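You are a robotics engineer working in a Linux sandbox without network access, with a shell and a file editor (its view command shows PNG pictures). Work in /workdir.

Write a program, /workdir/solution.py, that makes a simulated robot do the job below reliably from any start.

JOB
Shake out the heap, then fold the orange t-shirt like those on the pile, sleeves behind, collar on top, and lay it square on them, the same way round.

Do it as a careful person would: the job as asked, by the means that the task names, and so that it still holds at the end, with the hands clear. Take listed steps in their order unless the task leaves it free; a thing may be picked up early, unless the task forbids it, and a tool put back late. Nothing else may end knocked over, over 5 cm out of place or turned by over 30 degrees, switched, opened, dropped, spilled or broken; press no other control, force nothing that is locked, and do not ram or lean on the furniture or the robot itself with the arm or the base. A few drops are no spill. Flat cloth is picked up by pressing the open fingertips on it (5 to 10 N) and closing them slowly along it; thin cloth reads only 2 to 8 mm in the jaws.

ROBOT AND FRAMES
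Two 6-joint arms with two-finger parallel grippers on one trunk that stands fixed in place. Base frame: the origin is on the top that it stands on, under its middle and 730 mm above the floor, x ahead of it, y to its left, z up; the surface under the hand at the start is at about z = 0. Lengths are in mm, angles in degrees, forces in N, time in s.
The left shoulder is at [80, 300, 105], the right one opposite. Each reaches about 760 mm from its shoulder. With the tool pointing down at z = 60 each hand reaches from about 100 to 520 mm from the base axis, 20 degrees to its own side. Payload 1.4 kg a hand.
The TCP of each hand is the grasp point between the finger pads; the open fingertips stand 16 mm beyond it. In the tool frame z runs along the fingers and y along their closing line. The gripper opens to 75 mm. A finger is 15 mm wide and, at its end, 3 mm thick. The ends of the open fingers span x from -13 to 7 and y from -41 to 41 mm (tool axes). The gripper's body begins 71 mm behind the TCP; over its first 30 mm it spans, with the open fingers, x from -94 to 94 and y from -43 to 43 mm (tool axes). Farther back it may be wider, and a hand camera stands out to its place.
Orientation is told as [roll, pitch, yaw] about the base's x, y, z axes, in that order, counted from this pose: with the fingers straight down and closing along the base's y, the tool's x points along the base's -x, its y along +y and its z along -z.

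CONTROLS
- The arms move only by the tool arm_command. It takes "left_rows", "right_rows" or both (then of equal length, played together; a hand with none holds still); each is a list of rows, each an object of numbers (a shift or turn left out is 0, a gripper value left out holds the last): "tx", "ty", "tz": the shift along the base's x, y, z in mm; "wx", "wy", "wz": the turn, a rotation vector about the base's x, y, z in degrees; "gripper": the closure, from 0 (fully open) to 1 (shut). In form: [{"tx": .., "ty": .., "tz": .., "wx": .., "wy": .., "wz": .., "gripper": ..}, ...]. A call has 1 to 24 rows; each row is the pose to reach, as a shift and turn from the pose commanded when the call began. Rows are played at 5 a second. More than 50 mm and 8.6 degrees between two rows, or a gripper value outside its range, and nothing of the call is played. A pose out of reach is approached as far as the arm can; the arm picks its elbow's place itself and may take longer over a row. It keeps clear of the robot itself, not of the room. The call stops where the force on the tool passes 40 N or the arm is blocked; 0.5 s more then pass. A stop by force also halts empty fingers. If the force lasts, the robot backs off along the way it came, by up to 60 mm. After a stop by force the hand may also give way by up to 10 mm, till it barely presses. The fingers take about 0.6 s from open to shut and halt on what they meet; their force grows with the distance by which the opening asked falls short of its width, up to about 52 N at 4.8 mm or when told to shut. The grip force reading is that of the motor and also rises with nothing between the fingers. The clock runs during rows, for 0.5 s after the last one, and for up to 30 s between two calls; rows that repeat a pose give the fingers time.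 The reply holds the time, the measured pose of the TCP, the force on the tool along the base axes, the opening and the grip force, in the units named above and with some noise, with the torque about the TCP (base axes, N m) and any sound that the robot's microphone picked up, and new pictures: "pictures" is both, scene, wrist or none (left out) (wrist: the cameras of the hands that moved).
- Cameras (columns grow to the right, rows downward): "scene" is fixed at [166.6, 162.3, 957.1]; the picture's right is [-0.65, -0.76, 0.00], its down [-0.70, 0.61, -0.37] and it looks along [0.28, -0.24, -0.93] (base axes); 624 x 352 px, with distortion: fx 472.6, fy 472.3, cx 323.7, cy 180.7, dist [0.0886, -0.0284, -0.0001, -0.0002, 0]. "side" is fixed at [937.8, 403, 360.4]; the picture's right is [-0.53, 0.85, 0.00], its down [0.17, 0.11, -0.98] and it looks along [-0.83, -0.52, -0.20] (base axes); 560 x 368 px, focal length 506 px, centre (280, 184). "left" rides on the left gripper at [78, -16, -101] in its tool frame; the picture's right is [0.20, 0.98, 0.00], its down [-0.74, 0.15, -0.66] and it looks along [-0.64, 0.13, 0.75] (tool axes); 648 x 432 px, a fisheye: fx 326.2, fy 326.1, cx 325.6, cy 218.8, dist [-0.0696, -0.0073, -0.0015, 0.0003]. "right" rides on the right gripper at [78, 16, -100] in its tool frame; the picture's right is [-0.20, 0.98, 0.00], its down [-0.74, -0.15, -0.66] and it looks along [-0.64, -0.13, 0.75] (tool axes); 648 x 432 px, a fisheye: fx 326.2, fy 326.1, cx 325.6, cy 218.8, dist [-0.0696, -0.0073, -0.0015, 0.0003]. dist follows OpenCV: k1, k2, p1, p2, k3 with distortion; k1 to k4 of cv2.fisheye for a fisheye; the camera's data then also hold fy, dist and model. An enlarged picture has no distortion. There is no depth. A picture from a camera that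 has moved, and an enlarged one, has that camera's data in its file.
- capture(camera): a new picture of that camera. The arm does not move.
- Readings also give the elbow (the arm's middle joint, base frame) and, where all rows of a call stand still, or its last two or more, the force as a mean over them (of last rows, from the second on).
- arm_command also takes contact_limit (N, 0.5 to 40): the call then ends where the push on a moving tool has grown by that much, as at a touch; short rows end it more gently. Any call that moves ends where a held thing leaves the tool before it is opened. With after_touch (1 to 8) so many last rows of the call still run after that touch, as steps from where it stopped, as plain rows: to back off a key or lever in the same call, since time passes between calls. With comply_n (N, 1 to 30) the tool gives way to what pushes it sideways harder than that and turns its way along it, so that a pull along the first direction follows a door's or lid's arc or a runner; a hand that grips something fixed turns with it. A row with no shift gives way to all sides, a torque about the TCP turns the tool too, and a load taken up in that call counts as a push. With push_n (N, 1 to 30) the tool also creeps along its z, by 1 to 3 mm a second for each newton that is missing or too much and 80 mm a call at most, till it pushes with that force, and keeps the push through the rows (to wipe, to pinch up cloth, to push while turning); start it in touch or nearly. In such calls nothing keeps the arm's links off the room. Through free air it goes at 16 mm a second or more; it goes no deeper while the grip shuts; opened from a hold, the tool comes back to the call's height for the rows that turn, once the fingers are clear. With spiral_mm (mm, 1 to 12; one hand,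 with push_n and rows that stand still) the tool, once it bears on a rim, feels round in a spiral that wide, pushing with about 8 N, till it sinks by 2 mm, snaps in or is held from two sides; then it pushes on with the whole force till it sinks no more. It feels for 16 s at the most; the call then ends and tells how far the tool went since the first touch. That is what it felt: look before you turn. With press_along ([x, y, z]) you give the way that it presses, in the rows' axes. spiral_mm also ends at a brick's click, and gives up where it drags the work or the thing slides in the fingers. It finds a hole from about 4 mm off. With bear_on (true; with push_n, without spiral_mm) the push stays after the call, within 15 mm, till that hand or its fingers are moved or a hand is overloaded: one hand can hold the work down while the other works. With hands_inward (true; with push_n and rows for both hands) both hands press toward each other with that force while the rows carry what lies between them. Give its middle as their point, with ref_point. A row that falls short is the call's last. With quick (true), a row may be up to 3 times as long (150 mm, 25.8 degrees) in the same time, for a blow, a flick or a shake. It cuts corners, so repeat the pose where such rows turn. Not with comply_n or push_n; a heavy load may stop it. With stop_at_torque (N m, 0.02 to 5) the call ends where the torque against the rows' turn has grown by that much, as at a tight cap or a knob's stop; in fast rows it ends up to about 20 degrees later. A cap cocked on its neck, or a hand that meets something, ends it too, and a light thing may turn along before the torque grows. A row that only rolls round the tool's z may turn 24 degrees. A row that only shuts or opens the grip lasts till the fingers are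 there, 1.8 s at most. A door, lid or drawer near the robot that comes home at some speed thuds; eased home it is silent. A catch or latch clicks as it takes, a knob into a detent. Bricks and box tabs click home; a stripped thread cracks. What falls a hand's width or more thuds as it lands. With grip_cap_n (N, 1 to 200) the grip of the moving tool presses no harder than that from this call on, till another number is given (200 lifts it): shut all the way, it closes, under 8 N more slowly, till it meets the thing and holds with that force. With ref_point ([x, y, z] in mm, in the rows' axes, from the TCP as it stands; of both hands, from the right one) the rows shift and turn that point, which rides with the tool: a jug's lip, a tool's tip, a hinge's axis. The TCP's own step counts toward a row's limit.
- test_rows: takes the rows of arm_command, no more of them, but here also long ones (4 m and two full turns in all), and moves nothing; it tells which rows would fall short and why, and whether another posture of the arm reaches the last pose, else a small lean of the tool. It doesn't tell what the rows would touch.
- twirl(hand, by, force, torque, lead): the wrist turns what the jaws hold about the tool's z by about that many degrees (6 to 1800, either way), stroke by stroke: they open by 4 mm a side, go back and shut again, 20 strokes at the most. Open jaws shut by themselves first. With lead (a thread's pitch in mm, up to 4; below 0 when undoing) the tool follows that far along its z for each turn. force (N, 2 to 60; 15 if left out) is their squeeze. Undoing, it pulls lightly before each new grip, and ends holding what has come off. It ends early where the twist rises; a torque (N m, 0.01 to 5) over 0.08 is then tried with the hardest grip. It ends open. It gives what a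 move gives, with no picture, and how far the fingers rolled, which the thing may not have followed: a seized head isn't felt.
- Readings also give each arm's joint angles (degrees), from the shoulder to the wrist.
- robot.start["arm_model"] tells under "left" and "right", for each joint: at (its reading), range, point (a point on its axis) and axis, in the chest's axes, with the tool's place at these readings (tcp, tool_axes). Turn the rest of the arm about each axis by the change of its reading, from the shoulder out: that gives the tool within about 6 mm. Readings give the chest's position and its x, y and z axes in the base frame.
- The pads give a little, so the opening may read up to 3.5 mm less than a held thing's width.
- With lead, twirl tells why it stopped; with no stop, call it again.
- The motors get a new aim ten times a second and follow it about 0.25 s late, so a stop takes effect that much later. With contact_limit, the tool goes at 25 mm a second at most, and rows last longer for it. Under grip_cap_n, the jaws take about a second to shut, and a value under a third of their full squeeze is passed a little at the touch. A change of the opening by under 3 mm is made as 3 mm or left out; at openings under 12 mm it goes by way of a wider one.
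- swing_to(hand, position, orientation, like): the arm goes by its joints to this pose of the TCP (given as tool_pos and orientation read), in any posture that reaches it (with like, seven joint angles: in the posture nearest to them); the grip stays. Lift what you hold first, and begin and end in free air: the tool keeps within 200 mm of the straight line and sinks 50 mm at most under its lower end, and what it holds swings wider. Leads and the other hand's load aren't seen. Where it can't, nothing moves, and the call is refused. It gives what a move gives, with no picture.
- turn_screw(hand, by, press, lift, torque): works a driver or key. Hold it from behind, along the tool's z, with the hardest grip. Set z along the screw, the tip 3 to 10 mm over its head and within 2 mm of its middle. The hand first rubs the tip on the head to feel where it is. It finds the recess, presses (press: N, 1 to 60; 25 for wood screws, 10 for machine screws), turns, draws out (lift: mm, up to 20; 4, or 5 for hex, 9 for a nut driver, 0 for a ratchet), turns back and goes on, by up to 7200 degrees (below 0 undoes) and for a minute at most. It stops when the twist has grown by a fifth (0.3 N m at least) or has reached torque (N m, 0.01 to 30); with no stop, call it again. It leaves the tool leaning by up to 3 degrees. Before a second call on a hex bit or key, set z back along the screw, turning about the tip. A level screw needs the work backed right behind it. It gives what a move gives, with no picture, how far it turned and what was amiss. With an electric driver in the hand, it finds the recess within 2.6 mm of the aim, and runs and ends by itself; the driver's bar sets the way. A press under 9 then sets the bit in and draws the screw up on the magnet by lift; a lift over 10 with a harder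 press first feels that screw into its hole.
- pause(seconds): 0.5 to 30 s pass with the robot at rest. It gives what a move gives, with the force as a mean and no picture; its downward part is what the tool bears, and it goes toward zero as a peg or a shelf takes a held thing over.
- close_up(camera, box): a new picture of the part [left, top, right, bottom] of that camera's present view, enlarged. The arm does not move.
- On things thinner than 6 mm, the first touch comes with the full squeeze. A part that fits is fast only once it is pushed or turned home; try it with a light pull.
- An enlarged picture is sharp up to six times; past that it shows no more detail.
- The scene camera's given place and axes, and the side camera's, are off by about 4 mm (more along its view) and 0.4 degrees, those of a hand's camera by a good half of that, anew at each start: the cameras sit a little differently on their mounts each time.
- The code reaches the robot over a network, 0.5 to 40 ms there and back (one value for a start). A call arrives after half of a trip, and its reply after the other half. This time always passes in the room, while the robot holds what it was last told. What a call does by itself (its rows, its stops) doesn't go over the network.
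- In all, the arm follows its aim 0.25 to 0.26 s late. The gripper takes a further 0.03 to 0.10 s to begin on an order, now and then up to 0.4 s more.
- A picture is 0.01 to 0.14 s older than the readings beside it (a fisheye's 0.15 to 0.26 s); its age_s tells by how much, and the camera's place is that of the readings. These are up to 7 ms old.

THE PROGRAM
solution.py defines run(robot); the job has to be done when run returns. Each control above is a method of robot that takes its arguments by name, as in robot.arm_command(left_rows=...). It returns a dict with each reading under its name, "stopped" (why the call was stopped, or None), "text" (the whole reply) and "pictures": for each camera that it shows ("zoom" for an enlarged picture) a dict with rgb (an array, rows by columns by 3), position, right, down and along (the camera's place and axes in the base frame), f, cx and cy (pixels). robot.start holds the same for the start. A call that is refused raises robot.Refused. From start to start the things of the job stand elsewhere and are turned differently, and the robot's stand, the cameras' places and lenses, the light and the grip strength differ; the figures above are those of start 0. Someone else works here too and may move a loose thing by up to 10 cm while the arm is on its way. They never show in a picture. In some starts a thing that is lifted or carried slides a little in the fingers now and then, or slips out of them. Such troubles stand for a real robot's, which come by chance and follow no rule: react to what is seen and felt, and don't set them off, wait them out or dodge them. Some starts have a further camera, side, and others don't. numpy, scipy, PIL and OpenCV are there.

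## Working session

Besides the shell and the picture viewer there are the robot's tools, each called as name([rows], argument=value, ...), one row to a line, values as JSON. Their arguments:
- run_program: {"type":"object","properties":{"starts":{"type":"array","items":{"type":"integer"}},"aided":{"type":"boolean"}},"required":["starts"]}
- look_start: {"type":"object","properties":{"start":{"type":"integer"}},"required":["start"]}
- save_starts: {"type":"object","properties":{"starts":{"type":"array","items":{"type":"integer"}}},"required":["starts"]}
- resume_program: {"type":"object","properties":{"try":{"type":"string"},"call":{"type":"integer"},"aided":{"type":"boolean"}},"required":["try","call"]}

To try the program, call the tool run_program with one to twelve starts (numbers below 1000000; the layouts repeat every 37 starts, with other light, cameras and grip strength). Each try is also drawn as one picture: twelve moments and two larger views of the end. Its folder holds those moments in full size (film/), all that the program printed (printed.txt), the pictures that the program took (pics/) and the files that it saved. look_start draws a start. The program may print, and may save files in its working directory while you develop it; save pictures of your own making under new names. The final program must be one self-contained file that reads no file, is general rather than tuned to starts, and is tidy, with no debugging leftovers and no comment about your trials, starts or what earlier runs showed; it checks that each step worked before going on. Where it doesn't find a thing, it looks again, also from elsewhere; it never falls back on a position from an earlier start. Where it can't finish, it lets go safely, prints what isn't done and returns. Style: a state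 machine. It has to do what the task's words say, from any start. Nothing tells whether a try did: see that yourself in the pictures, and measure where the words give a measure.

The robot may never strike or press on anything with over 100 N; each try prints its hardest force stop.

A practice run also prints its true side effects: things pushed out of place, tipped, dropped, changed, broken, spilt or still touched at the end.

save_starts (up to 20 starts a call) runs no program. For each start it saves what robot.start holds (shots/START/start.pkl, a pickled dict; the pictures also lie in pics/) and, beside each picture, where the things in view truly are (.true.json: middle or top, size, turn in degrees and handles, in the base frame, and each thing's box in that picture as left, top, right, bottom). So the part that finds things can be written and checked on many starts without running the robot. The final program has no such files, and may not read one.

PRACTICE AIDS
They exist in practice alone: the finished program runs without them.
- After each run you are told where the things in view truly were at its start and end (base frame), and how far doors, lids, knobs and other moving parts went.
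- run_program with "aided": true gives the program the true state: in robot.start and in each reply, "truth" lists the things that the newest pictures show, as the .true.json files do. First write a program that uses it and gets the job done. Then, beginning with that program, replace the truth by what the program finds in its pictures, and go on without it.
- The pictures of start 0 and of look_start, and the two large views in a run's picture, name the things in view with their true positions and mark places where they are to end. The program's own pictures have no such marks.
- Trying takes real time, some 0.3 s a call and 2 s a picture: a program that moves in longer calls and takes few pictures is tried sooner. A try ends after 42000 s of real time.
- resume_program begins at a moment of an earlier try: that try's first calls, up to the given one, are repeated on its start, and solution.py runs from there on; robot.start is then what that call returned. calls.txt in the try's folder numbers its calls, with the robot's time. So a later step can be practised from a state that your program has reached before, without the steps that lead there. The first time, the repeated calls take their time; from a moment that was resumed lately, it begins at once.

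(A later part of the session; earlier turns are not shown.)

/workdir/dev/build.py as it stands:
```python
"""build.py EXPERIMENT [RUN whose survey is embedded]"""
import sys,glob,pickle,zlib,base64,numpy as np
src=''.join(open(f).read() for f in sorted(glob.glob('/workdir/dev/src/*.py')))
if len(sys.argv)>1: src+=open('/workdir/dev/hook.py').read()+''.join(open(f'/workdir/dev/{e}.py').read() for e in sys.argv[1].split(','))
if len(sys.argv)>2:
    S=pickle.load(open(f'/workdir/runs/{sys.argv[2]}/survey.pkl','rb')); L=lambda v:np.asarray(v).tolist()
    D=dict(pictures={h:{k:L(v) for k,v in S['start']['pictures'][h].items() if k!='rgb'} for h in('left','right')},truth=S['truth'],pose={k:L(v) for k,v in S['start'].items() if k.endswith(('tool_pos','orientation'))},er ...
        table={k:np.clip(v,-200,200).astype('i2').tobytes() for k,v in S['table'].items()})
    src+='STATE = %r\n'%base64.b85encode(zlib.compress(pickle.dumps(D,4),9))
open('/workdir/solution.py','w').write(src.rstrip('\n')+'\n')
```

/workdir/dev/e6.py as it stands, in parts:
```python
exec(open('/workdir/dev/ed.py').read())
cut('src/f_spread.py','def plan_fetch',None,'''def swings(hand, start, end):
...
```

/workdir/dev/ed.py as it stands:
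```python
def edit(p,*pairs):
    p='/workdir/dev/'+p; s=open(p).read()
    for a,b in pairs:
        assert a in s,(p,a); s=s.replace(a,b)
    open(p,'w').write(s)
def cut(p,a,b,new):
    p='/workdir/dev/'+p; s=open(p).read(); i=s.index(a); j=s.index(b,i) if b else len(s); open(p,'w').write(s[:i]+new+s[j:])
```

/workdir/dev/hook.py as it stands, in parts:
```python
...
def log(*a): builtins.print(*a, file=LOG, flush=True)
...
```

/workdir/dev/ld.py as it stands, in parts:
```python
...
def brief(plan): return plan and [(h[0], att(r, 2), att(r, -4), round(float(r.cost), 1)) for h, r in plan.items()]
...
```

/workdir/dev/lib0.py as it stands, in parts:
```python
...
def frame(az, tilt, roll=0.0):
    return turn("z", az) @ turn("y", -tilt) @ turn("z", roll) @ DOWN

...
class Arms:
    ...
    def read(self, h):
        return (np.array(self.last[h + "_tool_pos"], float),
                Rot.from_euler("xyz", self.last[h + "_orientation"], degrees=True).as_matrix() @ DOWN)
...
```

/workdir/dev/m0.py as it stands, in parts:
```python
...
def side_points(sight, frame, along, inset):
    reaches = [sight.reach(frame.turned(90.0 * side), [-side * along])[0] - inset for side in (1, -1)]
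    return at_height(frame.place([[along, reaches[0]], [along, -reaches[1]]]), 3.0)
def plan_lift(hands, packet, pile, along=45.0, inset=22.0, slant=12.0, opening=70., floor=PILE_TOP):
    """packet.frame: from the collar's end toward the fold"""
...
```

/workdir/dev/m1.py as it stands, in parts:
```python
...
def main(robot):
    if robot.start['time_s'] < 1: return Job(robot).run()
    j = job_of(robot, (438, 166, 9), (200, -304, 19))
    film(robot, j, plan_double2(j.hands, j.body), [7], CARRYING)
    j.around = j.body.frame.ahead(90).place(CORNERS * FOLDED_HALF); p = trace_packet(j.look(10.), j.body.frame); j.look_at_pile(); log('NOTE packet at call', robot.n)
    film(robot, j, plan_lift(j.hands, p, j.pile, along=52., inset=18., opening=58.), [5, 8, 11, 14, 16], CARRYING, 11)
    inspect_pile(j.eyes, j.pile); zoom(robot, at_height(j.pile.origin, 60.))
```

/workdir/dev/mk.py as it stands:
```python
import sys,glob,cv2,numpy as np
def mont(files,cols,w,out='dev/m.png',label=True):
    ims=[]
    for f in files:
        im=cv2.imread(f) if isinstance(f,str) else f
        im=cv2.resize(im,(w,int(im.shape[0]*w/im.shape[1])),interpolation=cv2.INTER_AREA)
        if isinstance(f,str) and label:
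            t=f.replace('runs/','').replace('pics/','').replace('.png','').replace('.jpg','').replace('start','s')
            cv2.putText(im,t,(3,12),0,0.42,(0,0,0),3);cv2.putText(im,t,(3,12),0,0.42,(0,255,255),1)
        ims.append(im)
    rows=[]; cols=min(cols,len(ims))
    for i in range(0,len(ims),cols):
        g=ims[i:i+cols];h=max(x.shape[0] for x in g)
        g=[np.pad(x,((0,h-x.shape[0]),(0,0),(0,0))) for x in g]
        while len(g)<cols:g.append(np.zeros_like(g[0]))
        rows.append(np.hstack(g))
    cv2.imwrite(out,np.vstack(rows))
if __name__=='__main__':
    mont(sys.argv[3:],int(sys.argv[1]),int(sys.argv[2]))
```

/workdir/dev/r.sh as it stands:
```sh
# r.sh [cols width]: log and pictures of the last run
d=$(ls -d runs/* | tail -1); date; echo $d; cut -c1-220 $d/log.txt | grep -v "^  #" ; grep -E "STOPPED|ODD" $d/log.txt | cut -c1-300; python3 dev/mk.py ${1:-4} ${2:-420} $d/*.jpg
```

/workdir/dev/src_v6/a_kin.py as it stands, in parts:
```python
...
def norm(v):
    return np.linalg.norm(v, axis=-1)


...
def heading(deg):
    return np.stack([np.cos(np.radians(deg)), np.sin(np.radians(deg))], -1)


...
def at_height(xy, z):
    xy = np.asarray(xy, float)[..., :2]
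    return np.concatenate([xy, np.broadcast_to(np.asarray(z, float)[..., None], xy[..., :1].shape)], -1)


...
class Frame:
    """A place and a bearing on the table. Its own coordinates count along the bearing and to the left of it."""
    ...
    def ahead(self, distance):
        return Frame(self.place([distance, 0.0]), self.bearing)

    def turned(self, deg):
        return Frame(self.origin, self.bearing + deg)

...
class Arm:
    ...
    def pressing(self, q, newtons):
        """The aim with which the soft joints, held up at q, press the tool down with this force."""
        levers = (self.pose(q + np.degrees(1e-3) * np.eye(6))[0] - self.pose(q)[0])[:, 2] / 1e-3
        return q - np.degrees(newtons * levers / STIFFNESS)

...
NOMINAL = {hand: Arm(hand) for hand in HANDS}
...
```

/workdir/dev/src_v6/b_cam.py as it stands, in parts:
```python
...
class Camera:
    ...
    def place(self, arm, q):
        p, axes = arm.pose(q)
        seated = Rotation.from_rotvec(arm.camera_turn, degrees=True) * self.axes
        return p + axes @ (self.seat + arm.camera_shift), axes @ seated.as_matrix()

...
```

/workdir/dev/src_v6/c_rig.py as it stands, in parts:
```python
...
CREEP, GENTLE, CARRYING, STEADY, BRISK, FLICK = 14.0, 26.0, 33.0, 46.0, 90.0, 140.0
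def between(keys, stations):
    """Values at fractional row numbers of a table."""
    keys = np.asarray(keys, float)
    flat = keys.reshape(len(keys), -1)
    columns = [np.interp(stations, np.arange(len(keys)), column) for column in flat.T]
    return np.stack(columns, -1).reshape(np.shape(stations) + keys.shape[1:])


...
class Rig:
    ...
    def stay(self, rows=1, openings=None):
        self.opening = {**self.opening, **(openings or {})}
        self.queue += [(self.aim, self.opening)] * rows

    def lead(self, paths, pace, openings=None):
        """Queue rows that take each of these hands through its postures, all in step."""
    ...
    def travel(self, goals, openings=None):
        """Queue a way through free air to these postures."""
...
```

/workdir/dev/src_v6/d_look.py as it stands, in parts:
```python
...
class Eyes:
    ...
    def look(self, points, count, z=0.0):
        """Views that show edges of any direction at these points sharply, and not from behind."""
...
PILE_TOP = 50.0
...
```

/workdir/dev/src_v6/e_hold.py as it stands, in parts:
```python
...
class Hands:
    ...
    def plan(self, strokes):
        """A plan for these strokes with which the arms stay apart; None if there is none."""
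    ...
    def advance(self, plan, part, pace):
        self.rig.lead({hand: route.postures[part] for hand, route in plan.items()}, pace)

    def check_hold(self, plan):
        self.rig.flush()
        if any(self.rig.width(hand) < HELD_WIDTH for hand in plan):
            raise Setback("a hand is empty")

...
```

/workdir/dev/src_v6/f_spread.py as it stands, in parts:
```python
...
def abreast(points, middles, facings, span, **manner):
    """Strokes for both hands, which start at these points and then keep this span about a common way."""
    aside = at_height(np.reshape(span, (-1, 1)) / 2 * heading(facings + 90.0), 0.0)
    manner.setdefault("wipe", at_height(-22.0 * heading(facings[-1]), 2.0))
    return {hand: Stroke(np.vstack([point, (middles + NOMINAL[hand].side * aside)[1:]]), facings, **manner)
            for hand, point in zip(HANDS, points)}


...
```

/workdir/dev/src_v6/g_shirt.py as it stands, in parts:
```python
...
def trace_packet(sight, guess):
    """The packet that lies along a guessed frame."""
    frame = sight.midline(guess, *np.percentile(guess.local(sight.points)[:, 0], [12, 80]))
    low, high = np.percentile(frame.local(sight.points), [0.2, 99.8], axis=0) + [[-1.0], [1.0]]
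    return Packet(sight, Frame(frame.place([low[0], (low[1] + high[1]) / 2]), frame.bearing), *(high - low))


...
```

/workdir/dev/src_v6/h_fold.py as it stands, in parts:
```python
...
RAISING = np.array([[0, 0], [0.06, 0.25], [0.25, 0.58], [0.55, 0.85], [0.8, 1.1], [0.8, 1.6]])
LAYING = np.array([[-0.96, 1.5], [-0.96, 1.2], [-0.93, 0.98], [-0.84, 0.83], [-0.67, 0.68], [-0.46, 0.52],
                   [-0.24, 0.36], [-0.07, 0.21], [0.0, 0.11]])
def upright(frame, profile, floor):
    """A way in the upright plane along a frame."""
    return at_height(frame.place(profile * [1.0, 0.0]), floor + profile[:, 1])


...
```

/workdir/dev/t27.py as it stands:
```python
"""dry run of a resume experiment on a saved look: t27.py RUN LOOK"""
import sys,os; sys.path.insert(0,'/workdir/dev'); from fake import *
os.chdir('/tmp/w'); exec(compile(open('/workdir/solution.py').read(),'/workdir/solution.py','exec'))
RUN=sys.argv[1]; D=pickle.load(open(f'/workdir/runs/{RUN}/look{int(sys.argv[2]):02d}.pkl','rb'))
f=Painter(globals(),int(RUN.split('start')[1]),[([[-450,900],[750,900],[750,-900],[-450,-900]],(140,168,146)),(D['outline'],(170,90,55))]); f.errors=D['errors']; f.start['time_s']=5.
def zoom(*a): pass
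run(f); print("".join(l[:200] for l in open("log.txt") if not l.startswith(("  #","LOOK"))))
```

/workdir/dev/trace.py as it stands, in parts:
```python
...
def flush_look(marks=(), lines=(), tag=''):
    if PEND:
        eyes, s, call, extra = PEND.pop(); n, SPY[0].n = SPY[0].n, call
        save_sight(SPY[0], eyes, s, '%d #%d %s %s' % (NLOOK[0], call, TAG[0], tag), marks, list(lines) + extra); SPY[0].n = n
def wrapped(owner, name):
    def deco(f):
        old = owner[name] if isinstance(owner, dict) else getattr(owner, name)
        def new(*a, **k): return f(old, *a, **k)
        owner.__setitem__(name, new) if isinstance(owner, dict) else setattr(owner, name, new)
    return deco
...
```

View /workdir/dev/m.png

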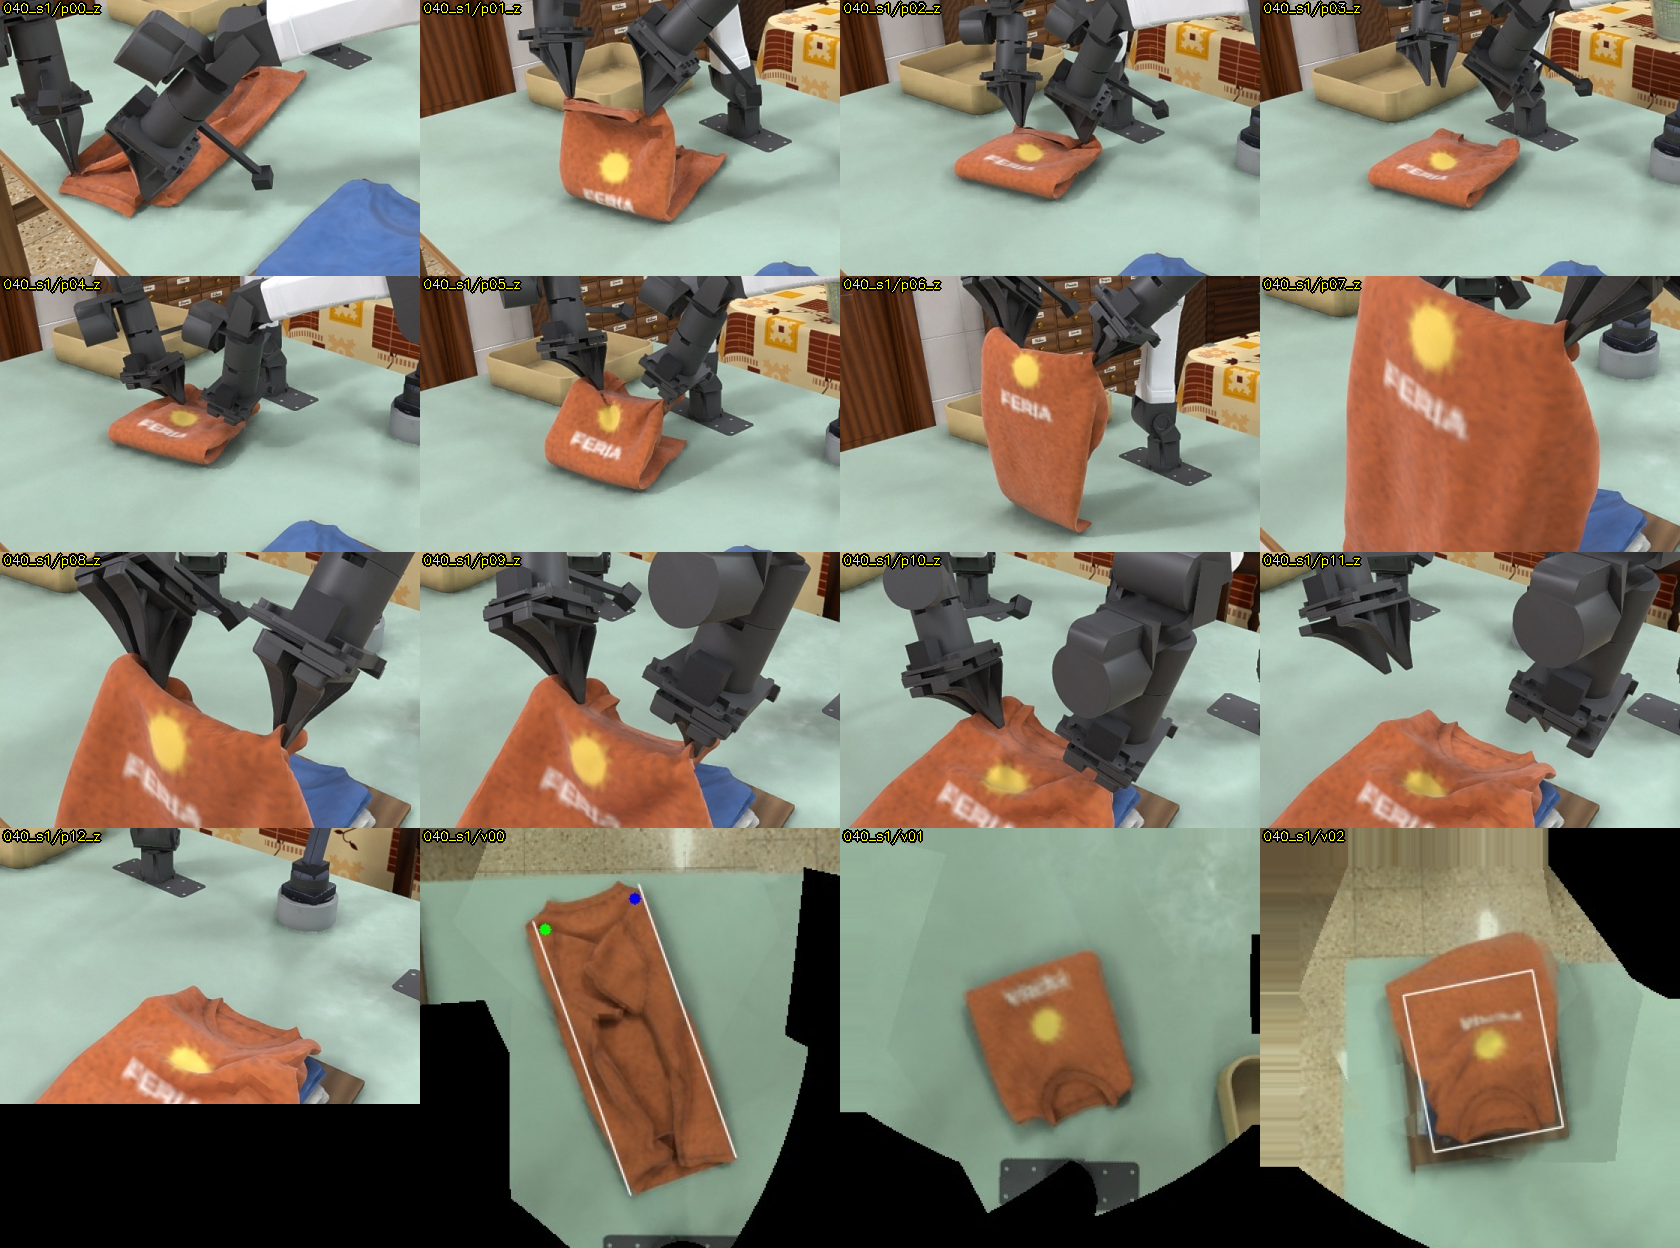

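```bash
cd /workdir && cat >> dev/m0.py <<'EOF'
def plan_scoop(hands, packet, pile, along=52.0, span=116., slant=18.0, opening=56., floor=PILE_TOP, press=8.):
    points = at_height(packet.frame.place([[along, span / 2], [along, -span / 2]]), 2.); hanging = packet.length - along
    raised = upright(Frame(points.mean(0)[:2], packet.frame.bearing), hanging * RAISING, 2.0)
    out = span / 2 + opening / 2 * np.cos(np.radians(slant))
    wide = at_height(packet.frame.place([[along, out], [along, -out]]), 2. + opening / 2 * np.sin(np.radians(slant)))
    for leeway in (15., 30., 45.):
        laid = upright(pile.turned(180.0).ahead(packet.length / 2 - along), hanging * LAYING, floor)
        way = np.vstack([raised[:1], raised, np.linspace(raised[-1], laid[0], 4)[1:-1], laid])
        facings = np.interp(np.arange(len(way)), [6, 9], [packet.frame.bearing, pile.bearing])
        strokes = abreast(wide, way, facings, span, slant=slant, opening=opening, leeway=leeway, press=press)
        strokes = {h: replace(s, across=facings - 90.0 * NOMINAL[h].side, wipe=at_height(30.0 * heading(pile.bearing + 90.0 * NOMINAL[h].side), 0.0)) for h, s in strokes.items()}
        if plan := hands.plan(strokes):
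            for r in plan.values(): r.sweeps = True
            return plan
@wrapped(Hands, 'pinch')
def _(old, self, plan):
    if not any(hasattr(r, 'sweeps') for r in plan.values()): return old(self, plan)
    flush_look([o.stroke.way[1] for o in plan.values()]); log('SCOOP', brief(plan))
    self.rig.travel({h: r.postures[0] for h, r in plan.items()}, {h: r.stroke.opening for h, r in plan.items()}); self.rig.stay()
    self.advance(plan, slice(1, 2), STEADY); self.advance(plan, slice(2, 3), CREEP)
    for i, share in enumerate((1.0, 1.0, 0.84, 0.68, 0.52, 0.36, 0.2, 0.1, 0.0)):
        self.rig.lead({h: [r.arm.pressing(between(r.postures, 3. - share), r.stroke.press + i % 2)] for h, r in plan.items()}, 2 * CREEP, {h: share * r.stroke.opening for h, r in plan.items()})
    self.check_hold(plan)
EOF
python3 - <<'EOF'
exec(open('dev/ed.py').read())
edit('m1.py',('plan_lift(j.hands, p, j.pile, along=52., inset=18., opening=58.)','plan_scoop(j.hands, p, j.pile)'),('[5, 8, 11, 14, 16], CARRYING, 11','[6, 9, 12, 15, 17], CARRYING, 12'),
("p = trace_packet(j.look(10.), j.body.frame);","p = trace_packet(j.look(10.), j.body.frame); p.length = min(p.length, 240);"))
EOF
python3 dev/build.py trace,gl,x1,m0,m1 037_start1 && python3 dev/t27.py 037_start1 8
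```

```text
BODY [184, -312] 20 len 408 k 1.5 [76, 81, 87, 92, 93, 88, 89] [76, 81, 85, 85, 77, 79, 81]
PINCH [('l', (15, -40, 0), (15, -30, -30), 9.3), ('r', (-30, 10, 0), (-30, 0, 0), 1.9)]
WIDTHS [5, 5]
PACKET [188, -313] 21.4 [407, 171] fill 0.93
PILE [438, 166] 7.2 ('truth at', [0, 0], 0.8)
NOTE packet at call 35
SCOOP [('l', (0, 10, 0), (0, 0, 0), 2.6), ('r', (0, 0, 0), (0, -10, 0), 3.6)]
WIDTHS [5, 5]
Traceback (most recent call last):
  File "/workdir/solution.py", line 1797, in run
    try: main(robot)
         ~~~~^^^^^^^
  File "/workdir/solution.py", line 1964, in main
    inspect_pile(j.eyes, j.pile); zoom(robot, at_height(j.pile.origin, 60.))
    ~~~~~~~~~~~~^^^^^^^^^^^^^^^^
  File "/workdir/solution.py", line 1810, in new
    def new(*a, **k): return f(old, *a, **k)
                             ~^^^^^^^^^^^^^^
  File "/workdir/solution.py", line 1842, in _
    flush_look(); k = old(eyes, pile); PEND.append((eyes, k.sight, SPY[0].n, [pile.place((CORNERS * FOLDED_HALF)[[0, 1, 2, 3, 0]])])); T = SPY[0].truth.get('orange t-shirt')
                      ~~~^^^^^^^^^^^^
  File "/workdir/solution.py", line 1329, in inspect_pile
    return Stacked(Sight(mosaic, np.choose(nearest, is_orange(mosaic.tints)) & mosaic.seen), pile)
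                   ~~~~~^^^^^^^^^^^^^^^^^^^^^^^^^^^^^^^^^^^^^^^^^^^^^^^^^^^^^^^^^^^^^^^^^^^
  File "/workdir/solution.py", line 1096, in __init__
    raise Setback("a shirt is not where it was")
Setback: a shirt is not where it was
```

resume_program(try="037_start1", call=198, aided=true)

```text
start 1: the program ran to its end; ended at 410 s after 74 calls; force stops 0; side effects: none; picture: runs/041_start1/film.png
truly, at the start (base frame, mm): orange t-shirt middle [347.0, -263.0, 32.0], its own corners (two of the hem, then the upper outer ends) [[359.0, -220.0, 2.0], [363.0, -282.0, 1.0], [366.0, -361.0, 1.0], [286.0, -239.0, 1.0]], the middle of its top edge [363.0, -294.0, 51.0], 19% lying open; folded blue t-shirt middle [438.0, 166.0, 39.0], turned 98.0 degrees; folded white t-shirt middle [436.0, 170.0, 18.0], turned 96.0 degrees; linen board middle [438.0, 171.0, 4.0], turned 97.0 degrees
truly, at the end (base frame, mm): orange t-shirt middle [499.0, 148.0, 57.0], its own corners (two of the hem, then the upper outer ends) [[531.0, 46.0, 27.0], [518.0, 70.0, 52.0], [493.0, 204.0, 61.0], [533.0, 94.0, 60.0]], the middle of its top edge [355.0, 155.0, 52.0], 33% lying open; folded blue t-shirt middle [438.0, 166.0, 39.0], turned 98.0 degrees; folded white t-shirt middle [436.0, 170.0, 18.0], turned 96.0 degrees; linen board middle [438.0, 171.0, 4.0], turned 97.0 degrees
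```

```bash
cd /workdir && sh dev/r.sh
```

```text
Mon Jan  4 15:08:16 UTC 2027
runs/041_start1
BODY [181, -316] 20 len 415 k 2.4 [79, 84, 91, 94, 96, 92, 95] [80, 79, 84, 85, 77, 77, 80]
LOOK 0 0 #8   call 8 area 71556 {'own_corners': [[197, -314, 17], [213, -294, 8], [491, -244, 20], [491, -183, 18]], 'neck': [580, -172, 2], 'top_z': 42, 'lies_open': 0.51}
PINCH [('r', (-30, 10, 0), (-30, 10, 0), 2.1), ('l', (15, -40, 0), (15, -20, -30), 8.9)]
WIDTHS [3.2, 3.2]
PACKET [167, -314] 19.6 [215, 188] fill 0.95
LOOK 1 1 #31   call 31 area 38288 {'own_corners': [[203, -313, 13], [220, -289, 6], [274, -302, 22], [303, -349, 9]], 'neck': [168, -316, 2], 'top_z': 38, 'lies_open': 0.27}
PILE [438, 166] 10.2 ('truth at', [0, 0], -2.2)
NOTE packet at call 38
SCOOP [('r', (0, -10, 0), (0, -10, 15), 4.0), ('l', (0, 10, 0), (0, 0, 0), 2.2)]
WIDTHS [2.9, 1.7]
OVERHANG far,left,near,right [46, 3, -6, 69] b [16, 4, 13, 33] skew -2 fill 0.64 collar 41 3.0 flaw 2.85 False 93.0
LACKS [[5, 23], [0, 0], [-12, -19], [-20, 3]] ([[70, -134, 27], [62, -108, 52], [61, 28, 61], [81, -87, 60]], [-84, 4])
LOOK 2 2 #72   call 72 area 44308 {'own_corners': [[531, 46, 27], [518, 70, 52], [493, 204, 61], [533, 94, 60]], 'neck': [355, 155, 52], 'top_z': 93, 'lies_open': 0.33}
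```

View /workdir/dev/m.png

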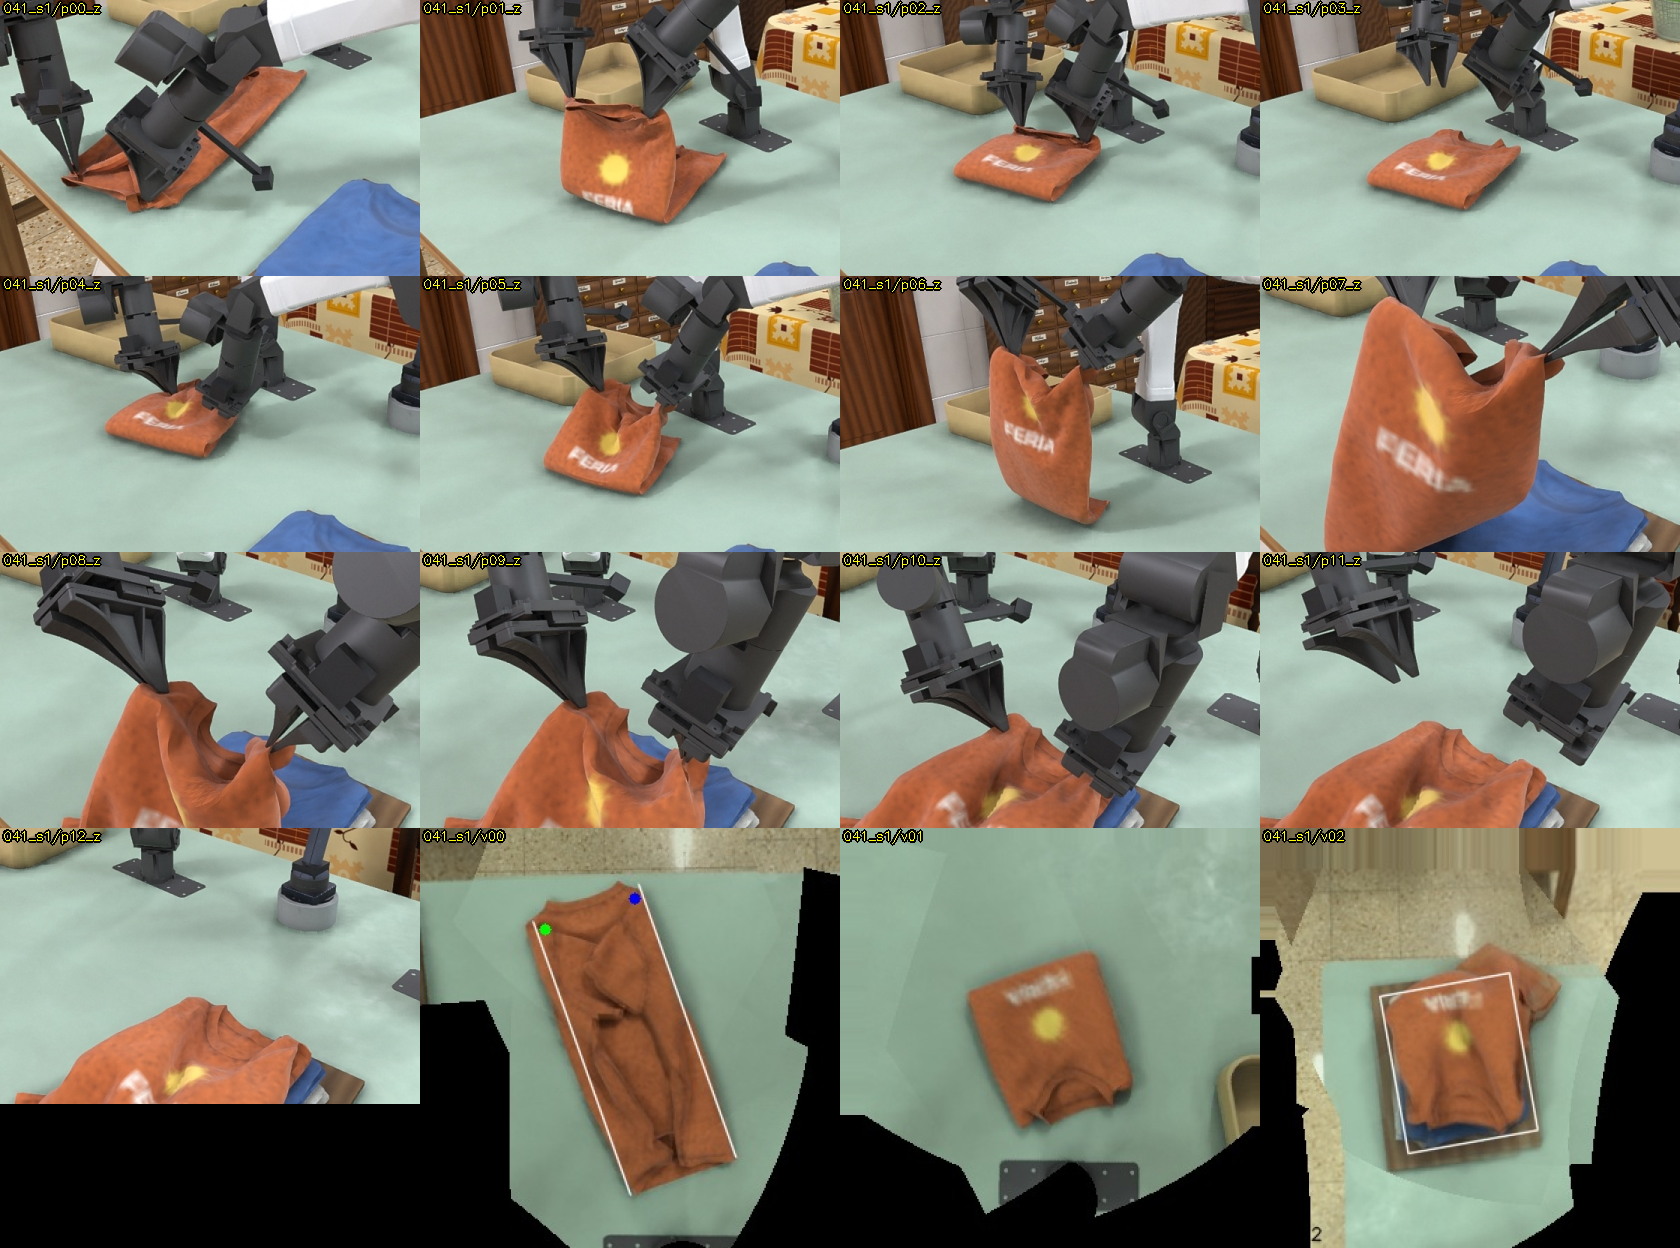

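```bash
cd /workdir && cat >> dev/m0.py <<'EOF'
def plan_by_fold(hands, packet, pile, back=22.0, inset=12., slant=10.0, opening=50., floor=PILE_TOP, lateral=1.):
    points = side_points(packet.sight, packet.frame, packet.length - back, inset); span = norm(points[0] - points[1]); hanging = packet.length - back + 8
    raised = upright(Frame(points.mean(0)[:2], packet.frame.bearing + 180.), hanging * RAISING, 3.0)
    for leeway in (15., 30., 45.):
        laid = upright(pile.ahead(packet.length / 2 - back - 3), hanging * LAYING, floor)
        way = np.vstack([raised, np.linspace(raised[-1], laid[0], 4)[1:-1], laid])
        facings = np.interp(np.arange(len(way)), [5, 8], [packet.frame.bearing, pile.bearing])
        strokes = abreast(points, way, facings, span, slant=slant, opening=opening, leeway=leeway)
        strokes = {h: replace(s, across=facings + 180 + 90.0 * lateral * NOMINAL[h].side, wipe=at_height(24.0 * heading(pile.bearing + 90.0 * lateral * NOMINAL[h].side), 0.0)) for h, s in strokes.items()}
        if plan := hands.plan(strokes):
            return plan
EOF
python3 - <<'EOF'
exec(open('dev/ed.py').read())
edit('m1.py',('plan_scoop(j.hands, p, j.pile)','plan_by_fold(j.hands, p, j.pile)'),('[6, 9, 12, 15, 17], CARRYING, 12','[5, 8, 11, 14, 16], CARRYING, 11'))
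EOF
python3 dev/build.py trace,gl,x1,m0,m1 037_start1 && python3 dev/t27.py 037_start1 8 | head -8
```

```text
BODY [184, -312] 20 len 408 k 1.5 [76, 81, 87, 92, 93, 88, 89] [76, 81, 85, 85, 77, 79, 81]
PINCH [('l', (15, -40, 0), (15, -30, -30), 9.3), ('r', (-30, 10, 0), (-30, 0, 0), 1.9)]
WIDTHS [5, 5]
PACKET [188, -313] 21.4 [407, 171] fill 0.93
PILE [438, 166] 7.2 ('truth at', [0, 0], 0.8)
NOTE packet at call 35
PINCH [('l', (0, -20, 0), (0, -10, 0), 4.5), ('r', (-15, 0, 0), (-15, -20, 30), 6.2)]
WIDTHS [5, 5]
```

resume_program(try="037_start1", call=198, aided=true)

```text
start 1: the program ran to its end; ended at 414 s after 76 calls; force stops 0; side effects: none; picture: runs/042_start1/film.png
truly, at the start (base frame, mm): orange t-shirt middle [347.0, -263.0, 32.0], its own corners (two of the hem, then the upper outer ends) [[359.0, -220.0, 2.0], [363.0, -282.0, 1.0], [366.0, -361.0, 1.0], [286.0, -239.0, 1.0]], the middle of its top edge [363.0, -294.0, 51.0], 19% lying open; folded blue t-shirt middle [438.0, 166.0, 39.0], turned 98.0 degrees; folded white t-shirt middle [436.0, 170.0, 18.0], turned 96.0 degrees; linen board middle [438.0, 171.0, 4.0], turned 97.0 degrees
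truly, at the end (base frame, mm): orange t-shirt middle [435.0, 165.0, 64.0], its own corners (two of the hem, then the upper outer ends) [[358.0, 124.0, 58.0], [357.0, 194.0, 61.0], [367.0, 155.0, 56.0], [435.0, 114.0, 58.0]], the middle of its top edge [316.0, 154.0, 44.0], 30% lying open; folded blue t-shirt middle [438.0, 166.0, 39.0], turned 98.0 degrees; folded white t-shirt middle [436.0, 170.0, 18.0], turned 96.0 degrees; linen board middle [438.0, 171.0, 4.0], turned 97.0 degrees
```

```bash
cd /workdir && sh dev/r.sh
```

```text
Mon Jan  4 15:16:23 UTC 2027
runs/042_start1
BODY [181, -315] 20 len 414 k 2.7 [80, 84, 91, 93, 96, 93, 95] [80, 80, 85, 86, 77, 78, 80]
LOOK 0 0 #8   call 8 area 71540 {'own_corners': [[197, -314, 17], [213, -294, 8], [491, -244, 20], [491, -183, 18]], 'neck': [580, -172, 2], 'top_z': 42, 'lies_open': 0.51}
PINCH [('r', (-30, 10, 0), (-30, 10, 0), 2.1), ('l', (15, -40, 0), (15, -20, -30), 9.0)]
WIDTHS [2.9, 3.2]
PACKET [176, -311] 20.0 [197, 188] fill 0.93
LOOK 1 1 #31   call 31 area 34496 {'own_corners': [[201, -310, 15], [216, -286, 6], [258, -318, 32], [274, -323, 9]], 'neck': [224, -284, 38], 'top_z': 64, 'lies_open': 0.25}
PILE [438, 165] 10.8 ('truth at', [1, 1], -2.8)
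NOTE packet at call 38
PINCH [('l', (0, 0, 0), (0, -10, 0), 2.8), ('r', (0, 0, 0), (0, -30, 15), 4.5)]
WIDTHS [5.8, 3.8]
OVERHANG far,left,near,right [-10, 33, 19, 9] b [2, 12, 7, 5] skew -2 fill 0.83 collar 1 5.4 flaw 1.69 True 89.0
LACKS [[3, 2], [6, 0], [0, -13], [-8, 0]] ([[-86, -25, 58], [-74, 44, 61], [-71, 4, 56], [-12, -49, 58]], [-121, 12])
LOOK 2 2 #74   call 74 area 45484 {'own_corners': [[358, 124, 58], [357, 194, 61], [367, 155, 56], [435, 114, 58]], 'neck': [316, 154, 44], 'top_z': 89, 'lies_open': 0.3}
```

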